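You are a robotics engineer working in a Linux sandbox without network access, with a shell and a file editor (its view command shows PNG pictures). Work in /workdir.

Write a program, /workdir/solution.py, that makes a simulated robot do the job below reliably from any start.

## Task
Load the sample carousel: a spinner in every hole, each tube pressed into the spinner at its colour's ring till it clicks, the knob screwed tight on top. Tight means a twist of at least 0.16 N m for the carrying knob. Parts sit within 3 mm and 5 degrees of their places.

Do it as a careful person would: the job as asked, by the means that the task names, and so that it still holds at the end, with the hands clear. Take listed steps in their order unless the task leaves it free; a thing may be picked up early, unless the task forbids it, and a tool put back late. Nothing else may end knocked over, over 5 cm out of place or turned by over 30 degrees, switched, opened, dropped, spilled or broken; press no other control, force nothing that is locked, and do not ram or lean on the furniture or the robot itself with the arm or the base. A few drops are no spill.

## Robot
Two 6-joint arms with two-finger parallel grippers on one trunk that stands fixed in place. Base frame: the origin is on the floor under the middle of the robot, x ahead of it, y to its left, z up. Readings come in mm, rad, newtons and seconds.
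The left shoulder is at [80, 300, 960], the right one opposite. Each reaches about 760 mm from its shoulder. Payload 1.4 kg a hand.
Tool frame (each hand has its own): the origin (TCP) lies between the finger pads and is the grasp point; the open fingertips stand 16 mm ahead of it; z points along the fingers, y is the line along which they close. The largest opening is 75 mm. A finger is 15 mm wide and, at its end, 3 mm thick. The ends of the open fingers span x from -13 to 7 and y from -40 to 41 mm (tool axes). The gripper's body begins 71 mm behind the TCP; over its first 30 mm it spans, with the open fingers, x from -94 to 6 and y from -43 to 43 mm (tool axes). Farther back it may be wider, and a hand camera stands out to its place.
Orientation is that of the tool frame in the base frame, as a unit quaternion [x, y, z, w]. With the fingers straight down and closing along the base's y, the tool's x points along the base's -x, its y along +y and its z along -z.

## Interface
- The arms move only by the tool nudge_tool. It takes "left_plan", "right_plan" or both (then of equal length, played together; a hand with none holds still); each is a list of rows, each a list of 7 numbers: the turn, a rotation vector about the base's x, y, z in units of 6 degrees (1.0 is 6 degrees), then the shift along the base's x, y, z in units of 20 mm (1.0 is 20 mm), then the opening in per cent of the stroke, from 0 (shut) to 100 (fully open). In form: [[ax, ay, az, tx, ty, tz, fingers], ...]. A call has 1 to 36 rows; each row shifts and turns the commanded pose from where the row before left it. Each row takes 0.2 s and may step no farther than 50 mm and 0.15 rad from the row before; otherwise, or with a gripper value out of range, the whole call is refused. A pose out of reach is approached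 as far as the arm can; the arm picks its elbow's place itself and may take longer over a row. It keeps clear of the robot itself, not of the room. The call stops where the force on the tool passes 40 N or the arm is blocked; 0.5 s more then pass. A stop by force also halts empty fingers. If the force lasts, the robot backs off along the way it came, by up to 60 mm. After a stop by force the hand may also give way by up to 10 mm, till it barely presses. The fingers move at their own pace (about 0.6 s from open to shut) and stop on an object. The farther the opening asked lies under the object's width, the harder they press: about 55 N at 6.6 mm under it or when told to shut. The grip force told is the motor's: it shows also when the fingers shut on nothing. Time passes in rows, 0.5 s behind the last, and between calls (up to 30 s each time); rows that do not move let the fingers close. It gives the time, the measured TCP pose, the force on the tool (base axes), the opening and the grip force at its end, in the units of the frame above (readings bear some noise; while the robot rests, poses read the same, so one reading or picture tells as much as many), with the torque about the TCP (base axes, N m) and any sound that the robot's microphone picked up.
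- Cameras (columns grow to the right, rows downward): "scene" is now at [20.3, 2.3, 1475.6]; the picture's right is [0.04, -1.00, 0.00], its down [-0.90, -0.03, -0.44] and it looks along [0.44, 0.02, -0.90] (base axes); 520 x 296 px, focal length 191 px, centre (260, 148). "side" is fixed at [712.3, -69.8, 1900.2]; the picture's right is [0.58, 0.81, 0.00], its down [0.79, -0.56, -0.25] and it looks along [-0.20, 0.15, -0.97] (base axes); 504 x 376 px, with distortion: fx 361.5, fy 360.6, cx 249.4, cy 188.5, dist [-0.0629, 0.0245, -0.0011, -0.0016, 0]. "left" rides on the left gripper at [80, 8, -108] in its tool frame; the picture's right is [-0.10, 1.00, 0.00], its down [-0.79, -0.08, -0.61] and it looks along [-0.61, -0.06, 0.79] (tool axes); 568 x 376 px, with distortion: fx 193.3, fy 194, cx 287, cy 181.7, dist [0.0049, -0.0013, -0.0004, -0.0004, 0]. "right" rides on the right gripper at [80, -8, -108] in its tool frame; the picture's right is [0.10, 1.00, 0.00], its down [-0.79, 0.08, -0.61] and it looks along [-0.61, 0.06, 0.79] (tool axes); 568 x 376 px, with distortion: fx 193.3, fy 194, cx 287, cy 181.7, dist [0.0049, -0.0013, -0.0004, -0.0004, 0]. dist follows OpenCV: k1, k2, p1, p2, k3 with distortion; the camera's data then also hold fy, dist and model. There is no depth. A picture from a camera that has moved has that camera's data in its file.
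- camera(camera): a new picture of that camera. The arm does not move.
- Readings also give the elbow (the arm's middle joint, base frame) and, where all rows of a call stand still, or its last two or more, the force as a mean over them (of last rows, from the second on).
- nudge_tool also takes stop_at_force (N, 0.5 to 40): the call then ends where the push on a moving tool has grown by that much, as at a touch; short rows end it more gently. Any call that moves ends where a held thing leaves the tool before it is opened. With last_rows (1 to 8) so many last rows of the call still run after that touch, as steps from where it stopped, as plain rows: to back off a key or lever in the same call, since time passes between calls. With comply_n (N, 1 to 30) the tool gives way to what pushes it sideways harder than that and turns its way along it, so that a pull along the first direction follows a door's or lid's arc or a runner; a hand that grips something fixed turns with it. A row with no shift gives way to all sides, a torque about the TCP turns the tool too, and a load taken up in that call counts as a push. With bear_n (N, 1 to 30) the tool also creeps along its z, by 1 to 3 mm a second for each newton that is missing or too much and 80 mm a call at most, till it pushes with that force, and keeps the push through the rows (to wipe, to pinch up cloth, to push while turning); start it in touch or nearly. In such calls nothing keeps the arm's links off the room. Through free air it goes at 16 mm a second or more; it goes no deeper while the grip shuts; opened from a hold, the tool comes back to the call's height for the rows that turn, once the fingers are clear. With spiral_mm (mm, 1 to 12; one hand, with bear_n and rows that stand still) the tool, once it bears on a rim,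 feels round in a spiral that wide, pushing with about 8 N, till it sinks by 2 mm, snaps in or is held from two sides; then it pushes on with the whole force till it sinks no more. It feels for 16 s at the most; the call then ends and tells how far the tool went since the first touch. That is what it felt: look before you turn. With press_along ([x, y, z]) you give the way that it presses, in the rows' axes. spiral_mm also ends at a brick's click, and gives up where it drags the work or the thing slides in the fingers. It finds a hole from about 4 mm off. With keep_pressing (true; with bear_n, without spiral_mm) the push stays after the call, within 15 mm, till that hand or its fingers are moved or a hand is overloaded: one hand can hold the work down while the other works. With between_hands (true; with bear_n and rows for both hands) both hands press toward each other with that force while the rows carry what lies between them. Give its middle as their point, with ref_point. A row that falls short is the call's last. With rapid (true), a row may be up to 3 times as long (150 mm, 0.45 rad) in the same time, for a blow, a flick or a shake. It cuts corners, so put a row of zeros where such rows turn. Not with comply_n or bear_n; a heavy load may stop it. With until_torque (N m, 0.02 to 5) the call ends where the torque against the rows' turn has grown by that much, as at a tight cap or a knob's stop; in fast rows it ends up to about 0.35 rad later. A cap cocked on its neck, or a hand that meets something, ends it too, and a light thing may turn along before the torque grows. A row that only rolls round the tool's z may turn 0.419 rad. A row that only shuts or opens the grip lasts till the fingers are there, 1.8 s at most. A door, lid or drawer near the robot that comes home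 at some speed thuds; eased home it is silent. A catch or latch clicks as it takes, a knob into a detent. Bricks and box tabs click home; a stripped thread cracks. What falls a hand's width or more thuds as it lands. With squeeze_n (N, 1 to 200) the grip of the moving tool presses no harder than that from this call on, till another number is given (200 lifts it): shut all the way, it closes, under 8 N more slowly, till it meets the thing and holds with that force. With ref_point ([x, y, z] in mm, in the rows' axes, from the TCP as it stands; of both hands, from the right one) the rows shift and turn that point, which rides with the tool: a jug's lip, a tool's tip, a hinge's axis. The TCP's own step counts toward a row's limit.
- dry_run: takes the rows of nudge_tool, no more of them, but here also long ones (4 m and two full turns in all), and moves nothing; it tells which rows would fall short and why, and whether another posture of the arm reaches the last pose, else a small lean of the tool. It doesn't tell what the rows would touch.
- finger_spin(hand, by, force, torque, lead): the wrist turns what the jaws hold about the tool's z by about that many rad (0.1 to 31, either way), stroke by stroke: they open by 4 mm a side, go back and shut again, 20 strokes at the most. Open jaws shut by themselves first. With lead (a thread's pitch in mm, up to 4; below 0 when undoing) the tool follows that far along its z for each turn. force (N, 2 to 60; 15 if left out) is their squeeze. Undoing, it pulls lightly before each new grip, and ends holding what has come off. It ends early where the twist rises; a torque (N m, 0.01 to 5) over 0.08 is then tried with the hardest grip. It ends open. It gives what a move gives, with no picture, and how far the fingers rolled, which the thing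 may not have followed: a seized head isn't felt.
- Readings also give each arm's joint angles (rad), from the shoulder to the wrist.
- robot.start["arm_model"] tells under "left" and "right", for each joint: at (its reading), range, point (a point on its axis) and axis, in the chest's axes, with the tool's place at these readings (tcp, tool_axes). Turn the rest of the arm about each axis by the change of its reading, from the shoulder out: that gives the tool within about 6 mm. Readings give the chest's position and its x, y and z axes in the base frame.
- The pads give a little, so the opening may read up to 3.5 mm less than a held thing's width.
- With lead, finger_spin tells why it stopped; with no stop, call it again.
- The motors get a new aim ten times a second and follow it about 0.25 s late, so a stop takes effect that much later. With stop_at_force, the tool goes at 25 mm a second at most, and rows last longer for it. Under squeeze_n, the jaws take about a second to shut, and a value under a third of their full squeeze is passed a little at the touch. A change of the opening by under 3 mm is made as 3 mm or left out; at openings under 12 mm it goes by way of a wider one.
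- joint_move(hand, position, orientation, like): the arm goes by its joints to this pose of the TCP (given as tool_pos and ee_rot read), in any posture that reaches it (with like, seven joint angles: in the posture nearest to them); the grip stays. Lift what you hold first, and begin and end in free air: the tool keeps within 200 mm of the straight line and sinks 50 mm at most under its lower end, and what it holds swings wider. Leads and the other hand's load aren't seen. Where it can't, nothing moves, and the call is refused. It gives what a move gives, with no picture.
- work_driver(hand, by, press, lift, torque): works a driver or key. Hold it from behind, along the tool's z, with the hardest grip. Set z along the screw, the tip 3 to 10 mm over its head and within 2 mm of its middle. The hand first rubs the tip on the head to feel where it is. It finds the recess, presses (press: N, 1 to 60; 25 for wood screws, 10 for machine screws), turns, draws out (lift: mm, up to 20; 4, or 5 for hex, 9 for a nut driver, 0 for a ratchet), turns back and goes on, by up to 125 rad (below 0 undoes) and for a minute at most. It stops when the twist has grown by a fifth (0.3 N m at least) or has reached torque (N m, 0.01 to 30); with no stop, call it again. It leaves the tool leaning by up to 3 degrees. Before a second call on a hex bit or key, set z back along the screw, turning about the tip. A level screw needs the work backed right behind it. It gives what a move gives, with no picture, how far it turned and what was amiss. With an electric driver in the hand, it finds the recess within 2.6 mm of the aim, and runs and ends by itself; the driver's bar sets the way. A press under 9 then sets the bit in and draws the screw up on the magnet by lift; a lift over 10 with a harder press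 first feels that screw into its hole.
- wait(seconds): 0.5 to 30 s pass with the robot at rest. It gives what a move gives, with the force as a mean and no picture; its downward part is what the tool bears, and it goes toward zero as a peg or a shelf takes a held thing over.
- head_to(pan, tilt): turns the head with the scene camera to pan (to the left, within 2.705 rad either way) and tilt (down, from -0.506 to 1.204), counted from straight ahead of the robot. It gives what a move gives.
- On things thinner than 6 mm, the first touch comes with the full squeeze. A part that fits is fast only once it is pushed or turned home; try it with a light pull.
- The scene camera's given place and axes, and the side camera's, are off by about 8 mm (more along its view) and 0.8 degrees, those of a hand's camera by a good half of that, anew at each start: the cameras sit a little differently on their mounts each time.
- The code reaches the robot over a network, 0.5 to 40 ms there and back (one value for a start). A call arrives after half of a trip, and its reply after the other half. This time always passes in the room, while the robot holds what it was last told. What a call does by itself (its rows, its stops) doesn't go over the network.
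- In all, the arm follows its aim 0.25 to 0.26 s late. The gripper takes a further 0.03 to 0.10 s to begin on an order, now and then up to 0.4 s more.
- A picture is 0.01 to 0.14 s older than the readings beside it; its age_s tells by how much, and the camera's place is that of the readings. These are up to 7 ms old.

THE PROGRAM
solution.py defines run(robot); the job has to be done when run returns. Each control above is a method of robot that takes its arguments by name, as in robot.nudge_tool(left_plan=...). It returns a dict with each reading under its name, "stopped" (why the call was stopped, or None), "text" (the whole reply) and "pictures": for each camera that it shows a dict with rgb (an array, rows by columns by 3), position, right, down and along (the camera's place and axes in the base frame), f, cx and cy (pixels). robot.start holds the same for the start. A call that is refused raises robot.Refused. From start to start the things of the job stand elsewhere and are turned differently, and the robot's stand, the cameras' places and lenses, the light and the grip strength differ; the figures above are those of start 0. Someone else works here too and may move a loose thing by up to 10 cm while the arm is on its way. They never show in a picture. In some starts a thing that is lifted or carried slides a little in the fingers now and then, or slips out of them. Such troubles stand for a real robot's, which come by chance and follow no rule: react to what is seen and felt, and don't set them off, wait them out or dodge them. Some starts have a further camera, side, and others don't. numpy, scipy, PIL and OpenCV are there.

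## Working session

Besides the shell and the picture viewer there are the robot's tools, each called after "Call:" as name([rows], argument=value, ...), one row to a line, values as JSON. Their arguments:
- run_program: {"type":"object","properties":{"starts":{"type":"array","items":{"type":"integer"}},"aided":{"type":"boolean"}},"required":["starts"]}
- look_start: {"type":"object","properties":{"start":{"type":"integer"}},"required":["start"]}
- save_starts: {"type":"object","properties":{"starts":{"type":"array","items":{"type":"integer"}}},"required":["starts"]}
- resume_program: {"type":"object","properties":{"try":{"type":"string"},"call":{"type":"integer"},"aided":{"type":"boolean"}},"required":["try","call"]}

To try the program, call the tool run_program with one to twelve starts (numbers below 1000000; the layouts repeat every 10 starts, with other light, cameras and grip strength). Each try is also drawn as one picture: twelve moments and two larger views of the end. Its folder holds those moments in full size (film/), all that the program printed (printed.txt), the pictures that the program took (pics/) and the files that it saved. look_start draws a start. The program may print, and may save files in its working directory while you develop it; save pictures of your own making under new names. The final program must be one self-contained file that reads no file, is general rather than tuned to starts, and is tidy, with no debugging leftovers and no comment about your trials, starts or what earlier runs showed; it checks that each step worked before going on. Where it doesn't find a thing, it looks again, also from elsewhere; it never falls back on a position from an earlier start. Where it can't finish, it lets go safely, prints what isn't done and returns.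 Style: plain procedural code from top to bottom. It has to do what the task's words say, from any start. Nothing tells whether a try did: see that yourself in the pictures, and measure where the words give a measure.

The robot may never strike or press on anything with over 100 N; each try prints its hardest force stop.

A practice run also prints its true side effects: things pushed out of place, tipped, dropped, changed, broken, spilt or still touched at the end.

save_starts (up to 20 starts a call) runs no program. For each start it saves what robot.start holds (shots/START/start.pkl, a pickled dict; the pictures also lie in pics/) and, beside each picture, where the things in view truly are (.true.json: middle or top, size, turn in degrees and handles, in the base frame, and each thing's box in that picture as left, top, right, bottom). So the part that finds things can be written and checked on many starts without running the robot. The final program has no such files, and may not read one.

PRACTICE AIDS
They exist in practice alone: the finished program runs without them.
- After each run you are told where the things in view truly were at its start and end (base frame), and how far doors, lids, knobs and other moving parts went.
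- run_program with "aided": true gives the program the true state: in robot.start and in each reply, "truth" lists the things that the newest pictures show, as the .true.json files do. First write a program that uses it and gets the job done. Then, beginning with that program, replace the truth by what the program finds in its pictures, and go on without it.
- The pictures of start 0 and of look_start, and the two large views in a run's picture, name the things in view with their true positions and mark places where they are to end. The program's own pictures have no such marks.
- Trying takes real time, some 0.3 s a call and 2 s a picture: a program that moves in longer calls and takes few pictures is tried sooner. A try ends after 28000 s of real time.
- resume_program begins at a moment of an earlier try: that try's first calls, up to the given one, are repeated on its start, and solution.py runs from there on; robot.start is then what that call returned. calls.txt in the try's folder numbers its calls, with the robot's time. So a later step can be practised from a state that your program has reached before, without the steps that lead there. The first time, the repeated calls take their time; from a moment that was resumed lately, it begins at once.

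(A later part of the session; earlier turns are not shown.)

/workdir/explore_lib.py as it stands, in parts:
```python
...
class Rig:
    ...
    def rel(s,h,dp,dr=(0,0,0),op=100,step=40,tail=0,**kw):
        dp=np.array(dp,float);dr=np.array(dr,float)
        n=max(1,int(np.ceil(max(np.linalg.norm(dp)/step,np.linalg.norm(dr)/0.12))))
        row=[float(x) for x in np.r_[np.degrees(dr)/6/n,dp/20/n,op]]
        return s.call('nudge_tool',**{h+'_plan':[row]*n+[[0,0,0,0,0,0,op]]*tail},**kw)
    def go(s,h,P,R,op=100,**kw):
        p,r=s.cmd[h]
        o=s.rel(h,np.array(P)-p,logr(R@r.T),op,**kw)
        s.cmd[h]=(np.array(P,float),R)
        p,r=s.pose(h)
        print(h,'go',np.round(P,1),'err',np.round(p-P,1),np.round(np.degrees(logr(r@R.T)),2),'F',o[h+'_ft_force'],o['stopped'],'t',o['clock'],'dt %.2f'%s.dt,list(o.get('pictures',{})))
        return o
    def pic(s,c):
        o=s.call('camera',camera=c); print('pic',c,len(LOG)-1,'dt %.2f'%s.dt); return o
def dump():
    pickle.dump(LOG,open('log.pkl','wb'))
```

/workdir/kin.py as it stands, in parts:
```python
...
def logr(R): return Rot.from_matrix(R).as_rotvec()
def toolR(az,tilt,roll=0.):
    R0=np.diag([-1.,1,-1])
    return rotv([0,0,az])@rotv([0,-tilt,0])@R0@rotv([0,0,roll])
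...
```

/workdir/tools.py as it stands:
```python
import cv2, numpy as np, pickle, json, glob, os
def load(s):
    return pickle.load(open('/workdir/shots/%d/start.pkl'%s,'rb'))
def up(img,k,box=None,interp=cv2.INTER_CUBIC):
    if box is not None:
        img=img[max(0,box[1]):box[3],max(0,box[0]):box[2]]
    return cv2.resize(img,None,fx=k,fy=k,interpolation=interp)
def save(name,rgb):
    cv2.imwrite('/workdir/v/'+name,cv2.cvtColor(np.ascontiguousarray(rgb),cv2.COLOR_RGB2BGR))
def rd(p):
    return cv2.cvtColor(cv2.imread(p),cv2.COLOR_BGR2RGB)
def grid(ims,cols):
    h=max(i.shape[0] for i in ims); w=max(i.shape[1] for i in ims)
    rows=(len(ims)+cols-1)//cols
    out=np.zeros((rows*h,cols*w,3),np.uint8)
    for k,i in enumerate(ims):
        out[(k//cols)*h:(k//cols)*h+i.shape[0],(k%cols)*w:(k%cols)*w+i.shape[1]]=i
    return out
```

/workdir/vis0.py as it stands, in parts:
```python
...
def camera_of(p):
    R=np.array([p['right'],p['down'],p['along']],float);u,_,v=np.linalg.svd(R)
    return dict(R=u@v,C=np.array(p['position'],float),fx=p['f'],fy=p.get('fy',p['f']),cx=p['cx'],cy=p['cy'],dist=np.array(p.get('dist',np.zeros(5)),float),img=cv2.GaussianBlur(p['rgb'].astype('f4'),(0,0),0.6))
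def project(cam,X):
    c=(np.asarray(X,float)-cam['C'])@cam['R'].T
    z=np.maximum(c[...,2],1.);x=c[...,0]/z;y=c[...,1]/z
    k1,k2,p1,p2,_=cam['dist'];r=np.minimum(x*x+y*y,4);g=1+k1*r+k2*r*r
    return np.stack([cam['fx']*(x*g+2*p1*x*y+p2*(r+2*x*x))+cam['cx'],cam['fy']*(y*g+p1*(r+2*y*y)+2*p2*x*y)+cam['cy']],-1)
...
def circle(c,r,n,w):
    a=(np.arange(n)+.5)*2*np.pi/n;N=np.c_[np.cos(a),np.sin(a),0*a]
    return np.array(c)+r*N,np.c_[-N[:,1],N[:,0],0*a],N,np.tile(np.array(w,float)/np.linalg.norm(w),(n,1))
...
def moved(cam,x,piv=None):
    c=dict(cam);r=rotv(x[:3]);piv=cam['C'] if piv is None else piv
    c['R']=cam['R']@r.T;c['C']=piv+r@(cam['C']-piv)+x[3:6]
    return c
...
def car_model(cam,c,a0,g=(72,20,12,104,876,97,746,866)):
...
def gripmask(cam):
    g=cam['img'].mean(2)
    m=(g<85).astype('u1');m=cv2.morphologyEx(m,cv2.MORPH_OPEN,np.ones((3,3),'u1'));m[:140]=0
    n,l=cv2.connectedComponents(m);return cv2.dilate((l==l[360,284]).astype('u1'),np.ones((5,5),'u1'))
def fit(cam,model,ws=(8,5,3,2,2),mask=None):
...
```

```bash
cd /workdir
cat > e4.py <<'EOF'
def run(robot):
    g=Rig(robot); rad=np.radians
    try:
        g.go('left',[400,300,1000],toolR(0,rad(20)))
        g.go('right',[290,-300,1000],toolR(0,rad(20)))
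        g.go('left',[500,20,1030],toolR(rad(-20),rad(55)),tail=4)
        g.go('right',[400,-110,1020],toolR(rad(70),rad(50)),tail=4);g.pic('right')
        g.rel('left',[0,0,0],op=0,tail=4);g.pic('right')
        g.go('left',[500,20,1030],toolR(rad(-20),rad(55),rad(90)),op=33,tail=4);g.pic('right')
        g.go('left',[500,20,1030],toolR(rad(-20),rad(55),rad(-90)),op=33,tail=4);g.pic('right')
        g.go('left',[400,300,1000],toolR(0,rad(20)))
        for az,t,P in ((30,30,[480,-50,1000]),(10,30,[480,-50,1000]),(50,40,[480,-50,1000]),(30,55,[500,-40,980]),(30,15,[450,-50,980])):
            g.go('right',P,toolR(rad(az),rad(t)),tail=4);g.pic('right')
        g.go('right',[340,-230,1000],toolR(rad(15),rad(30)),tail=4);g.pic('right')
        g.go('right',[350,-230,920],toolR(rad(15),rad(45)),tail=4);g.pic('right')
        g.go('right',[360,-240,870],toolR(rad(15),rad(55)),tail=4);g.pic('right')
        g.go('right',[300,-300,1000],toolR(rad(0),rad(30)),tail=4)
        g.go('left',[400,80,900],toolR(rad(-33),rad(20)),tail=4);g.pic('left')
        g.go('left',[410,75,800],toolR(rad(-33),rad(30)),tail=4);g.pic('left')
        g.go('left',[395,85,790],toolR(rad(-33),rad(50)),tail=4);g.pic('left')
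        g.go('left',[395,85,900],toolR(rad(-33),rad(50)),tail=4)
        g.go('left',[440,270,900],toolR(rad(0),rad(40)),tail=4);g.pic('left')
        g.go('left',[450,270,860],toolR(rad(10),rad(50)),tail=4);g.pic('left')
        g.go('left',[420,270,830],toolR(rad(10),rad(55)),tail=4);g.pic('left')
    finally:
        dump()
EOF
sed -i "s/^        print(h,'go'/        if VERB: print(h,'go'/; s/; print('pic',c.*dt); return o/; return o/; s/^LOG=\[\]/LOG=[];VERB=0/" explore_lib.py
cat kin.py explore_lib.py e4.py > solution.py
```

```text
(no output)
```

Call:
run_program(starts=[0], aided=true)

```text
start 0: the program ran to its end; ended at 60 s after 42 calls; force stops 0; side effects: none; picture: runs/006_start0/film.png
truly, at the start (base frame, mm): sample carousel middle [583.0, 21.0, 839.0], turned -91.0 degrees; carousel spinner middle [498.0, 190.0, 783.0], turned 16.0 degrees; carousel spinner middle [484.0, 238.0, 783.0], turned 41.0 degrees; carousel spinner middle [470.0, 286.0, 783.0], turned 66.0 degrees; carousel spinner middle [457.0, 334.0, 783.0], turned 91.0 degrees; carousel spinner middle [549.0, 204.0, 783.0], turned 116.0 degrees; carousel spinner middle [536.0, 252.0, 783.0], turned 141.0 degrees; carousel spinner middle [522.0, 300.0, 783.0], turned 166.0 degrees; carousel spinner middle [509.0, 349.0, 783.0], turned -169.0 degrees; red-capped tube middle [479.0, -233.0, 836.0], turned 17.0 degrees; blue-capped tube middle [414.0, -200.0, 836.0], turned 17.0 degrees; yellow-capped tube middle [451.0, -137.0, 836.0], turned 17.0 degrees; green-capped tube middle [441.0, -296.0, 836.0], turned 17.0 degrees; white-capped tube middle [400.0, -153.0, 836.0], turned 17.0 degrees; purple-capped tube middle [464.0, -185.0, 836.0],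 turned 17.0 degrees; orange-capped tube middle [427.0, -248.0, 836.0], turned 17.0 degrees
truly, at the end (base frame, mm): sample carousel middle [583.0, 21.0, 839.0], turned -91.0 degrees; carousel spinner middle [498.0, 190.0, 783.0], turned 16.0 degrees; carousel spinner middle [484.0, 238.0, 783.0], turned 41.0 degrees; carousel spinner middle [470.0, 286.0, 783.0], turned 66.0 degrees; carousel spinner middle [457.0, 334.0, 783.0], turned 91.0 degrees; carousel spinner middle [549.0, 204.0, 783.0], turned 116.0 degrees; carousel spinner middle [536.0, 252.0, 783.0], turned 141.0 degrees; carousel spinner middle [522.0, 300.0, 783.0], turned 166.0 degrees; carousel spinner middle [509.0, 349.0, 783.0], turned -169.0 degrees; red-capped tube middle [479.0, -233.0, 836.0], turned 17.0 degrees; blue-capped tube middle [414.0, -200.0, 836.0], turned 17.0 degrees; yellow-capped tube middle [451.0, -137.0, 836.0], turned 17.0 degrees; green-capped tube middle [441.0, -296.0, 836.0], turned 17.0 degrees; white-capped tube middle [400.0, -153.0, 836.0], turned 17.0 degrees; purple-capped tube middle [464.0, -185.0, 836.0], turned 17.0 degrees; orange-capped tube middle [427.0, -248.0, 836.0], turned 17.0 degrees
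```

```bash
cd /workdir; python3 -c "
from tools import *
L=pickle.load(open('runs/006_start0/log.pkl','rb'))
P=[(i,c,p) for i,(n,kw,o) in enumerate(L) if i for c,p in o.get('pictures',{}).items()]
print([(i,c) for i,c,p in P])
print({t['name'] for n,kw,o in L for t in o.get('truth',[])})
ims=[]
for i,c,p in P[:4]:
    im=np.ascontiguousarray(up((255*(p['rgb']/255.)**.6).astype('u1')[::-1,::-1],2,(80,0,520,300)));cv2.putText(im,str(i),(5,20),0,0.6,(255,255,0),2);ims.append(im)
save('a.png',grid(ims,2))
"
```

```text
[(5, 'right'), (7, 'right'), (9, 'right'), (11, 'right'), (14, 'right'), (16, 'right'), (18, 'right'), (20, 'right'), (22, 'right'), (24, 'right'), (26, 'right'), (28, 'right'), (31, 'left'), (33, 'left'), (35, 'left'), (38, 'left'), (40, 'left'), (42, 'left')]
{'white-capped tube', 'green-capped tube', 'purple-capped tube', 'orange-capped tube', 'red-capped tube', 'sample carousel', 'blue-capped tube', 'yellow-capped tube', 'carousel spinner'}
```

View /workdir/v/a.png

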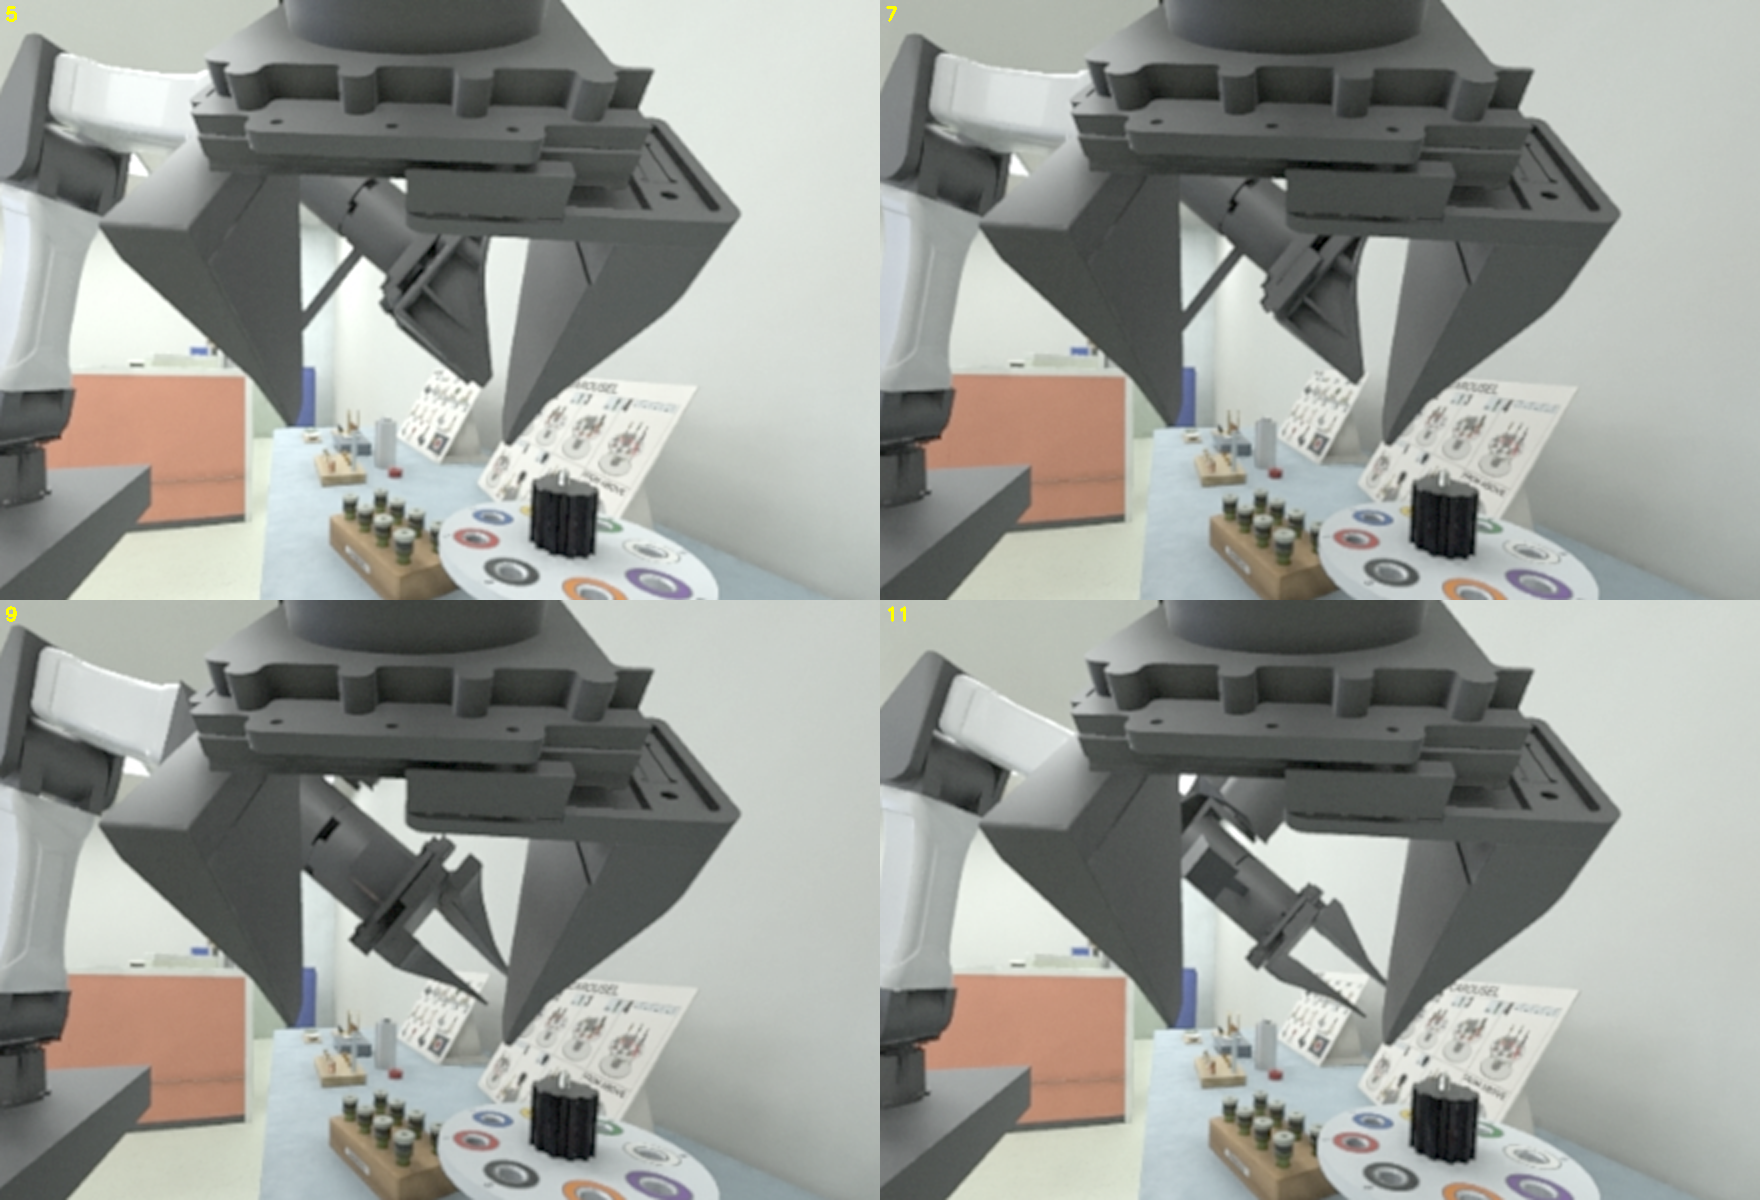

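```bash
cd /workdir; cat > an3.py <<'EOF'
from vis0 import *; from tools import *
np.set_printoptions(precision=2,suppress=True,linewidth=200)
L=pickle.load(open('runs/006_start0/log.pkl','rb'))
def warp(cam,rgb,O,U,V,w,h,k=4,tick=10,gam=.6):
    a,b=np.meshgrid(np.arange(w*k)/k,np.arange(h*k)/k)
    u=project(cam,np.array(O)+a[...,None]*np.array(U)+b[...,None]*np.array(V)).astype('f4')
    im=cv2.remap((255*(rgb/255.)**gam).astype('u1'),u[...,0],u[...,1],cv2.INTER_CUBIC)
    for t in range(0,w,tick):
        for s in range(0,h,tick): cv2.circle(im,(t*k,s*k),2 if t%50==0 and s%50==0 else 1,(255,0,255),-1)
    return im
if __name__=='__main__':
  ims=[]
  for i,ax in ((7,0),(11,1)):
    p=L[i][2]['pictures']['right'];o=L[i-1][2];c0=camera_of(p)
    cam=moved(c0,np.r_[np.radians([1.5,.5,0]),8,0,-8])
    cam,inf=fit(cam,lambda k:car_model(k,(583,21),np.radians(157.3)),ws=(12,10,8,5,3,2,2,2))
    print(np.degrees(logr(cam['R'].T@c0['R'])),cam['C']-c0['C'])
    tp=np.array(o['left_tool_pos']);R=Rot.from_quat(o['left_ee_rot']).as_matrix()
    s=np.sign(np.cross(R[:,2],R[:,ax])@(tp-cam['C']))
    print(s)
    ims.append(warp(cam,p['rgb'],tp-200*R[:,2]-100*R[:,ax]*s,R[:,2],R[:,ax]*s,230,200,3))
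  L2=pickle.load(open('runs/004_start0/log.pkl','rb'))
  ims2=[up((255*(L2[i][2]['pictures']['left']['rgb']/255.)**.5).astype('u1'),3,(140,140,440,330)) for i in (136,140)]
  save('a.png',np.vstack([grid(ims,2),np.zeros((5,1380,3),'u1')]));save('b.png',grid(ims2,2))
EOF
python3 an3.py
```

```text
[0.67 1.48 0.82] [ 2.71 -1.3   1.02]
1.0
[0.68 1.48 0.86] [ 2.93 -1.41  1.09]
1.0
```

View /workdir/v/a.png

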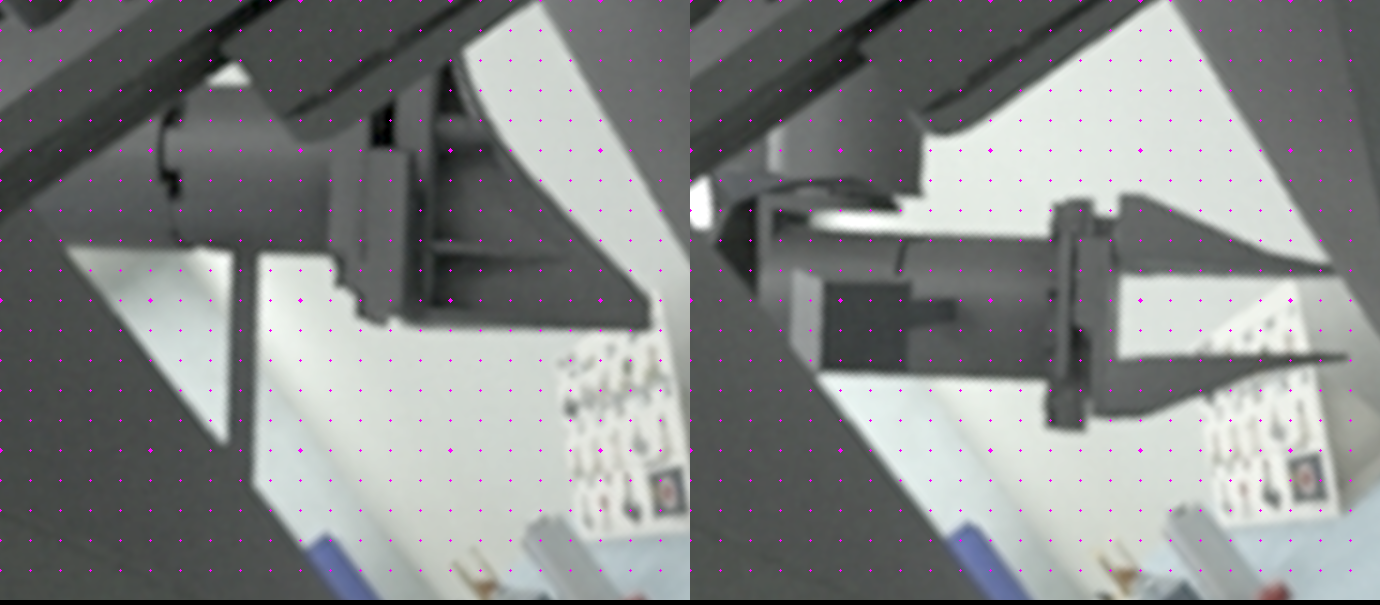

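View /workdir/v/b.png

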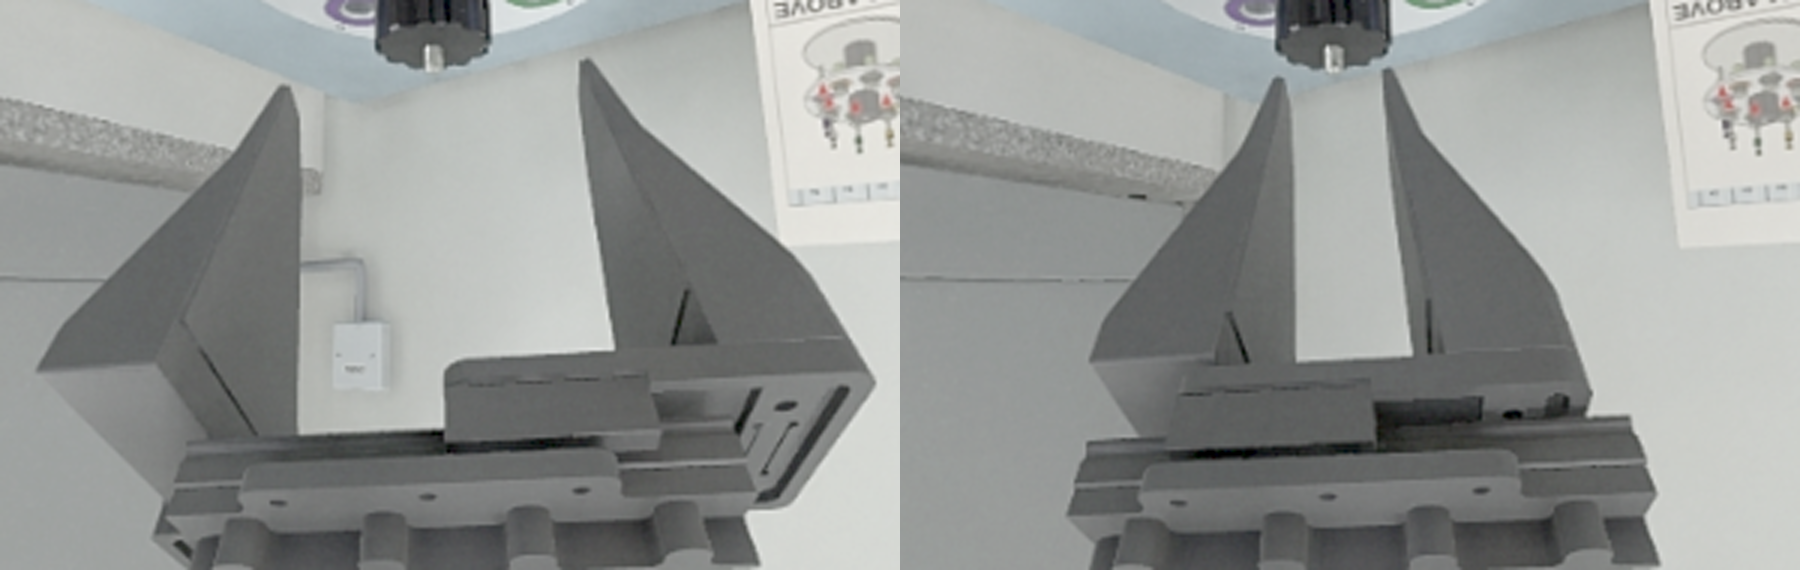

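```bash
cd /workdir; cat > an4.py <<'EOF'
from an3 import *
def camk(i,h,x0):
    p=L[i][2]['pictures'][h];c0=camera_of(p);mask=gripmask(c0)
    cam,inf=fit(moved(c0,x0),lambda k:car_model(k,(583,21),np.radians(157.3),(72,20,12,104,876,100,746,864)),ws=(10,8,5,3,2,2,2),mask=mask)
    print(i,np.degrees(logr(cam['R'].T@c0['R'])),cam['C']-c0['C'],(inf['ok']&(abs(inf['r'])<.7)).sum())
    return cam,p['rgb']
ims=[]
for i,h in ((26,'right'),(28,'right'),(31,'left'),(33,'left'),(35,'left'),(38,'left'),(40,'left'),(42,'left')):
    im=np.ascontiguousarray(up((255*(L[i][2]['pictures'][h]['rgb']/255.)**.7).astype('u1')[::-1,::-1],2,(140,110,440,340)));cv2.putText(im,str(i),(5,20),0,0.6,(255,255,0),2);ims.append(im)
save('a.png',grid(ims[:2]+ims[3:6]+ims[7:],3))
EOF
python3 an4.py
```

```text
(no output)
```

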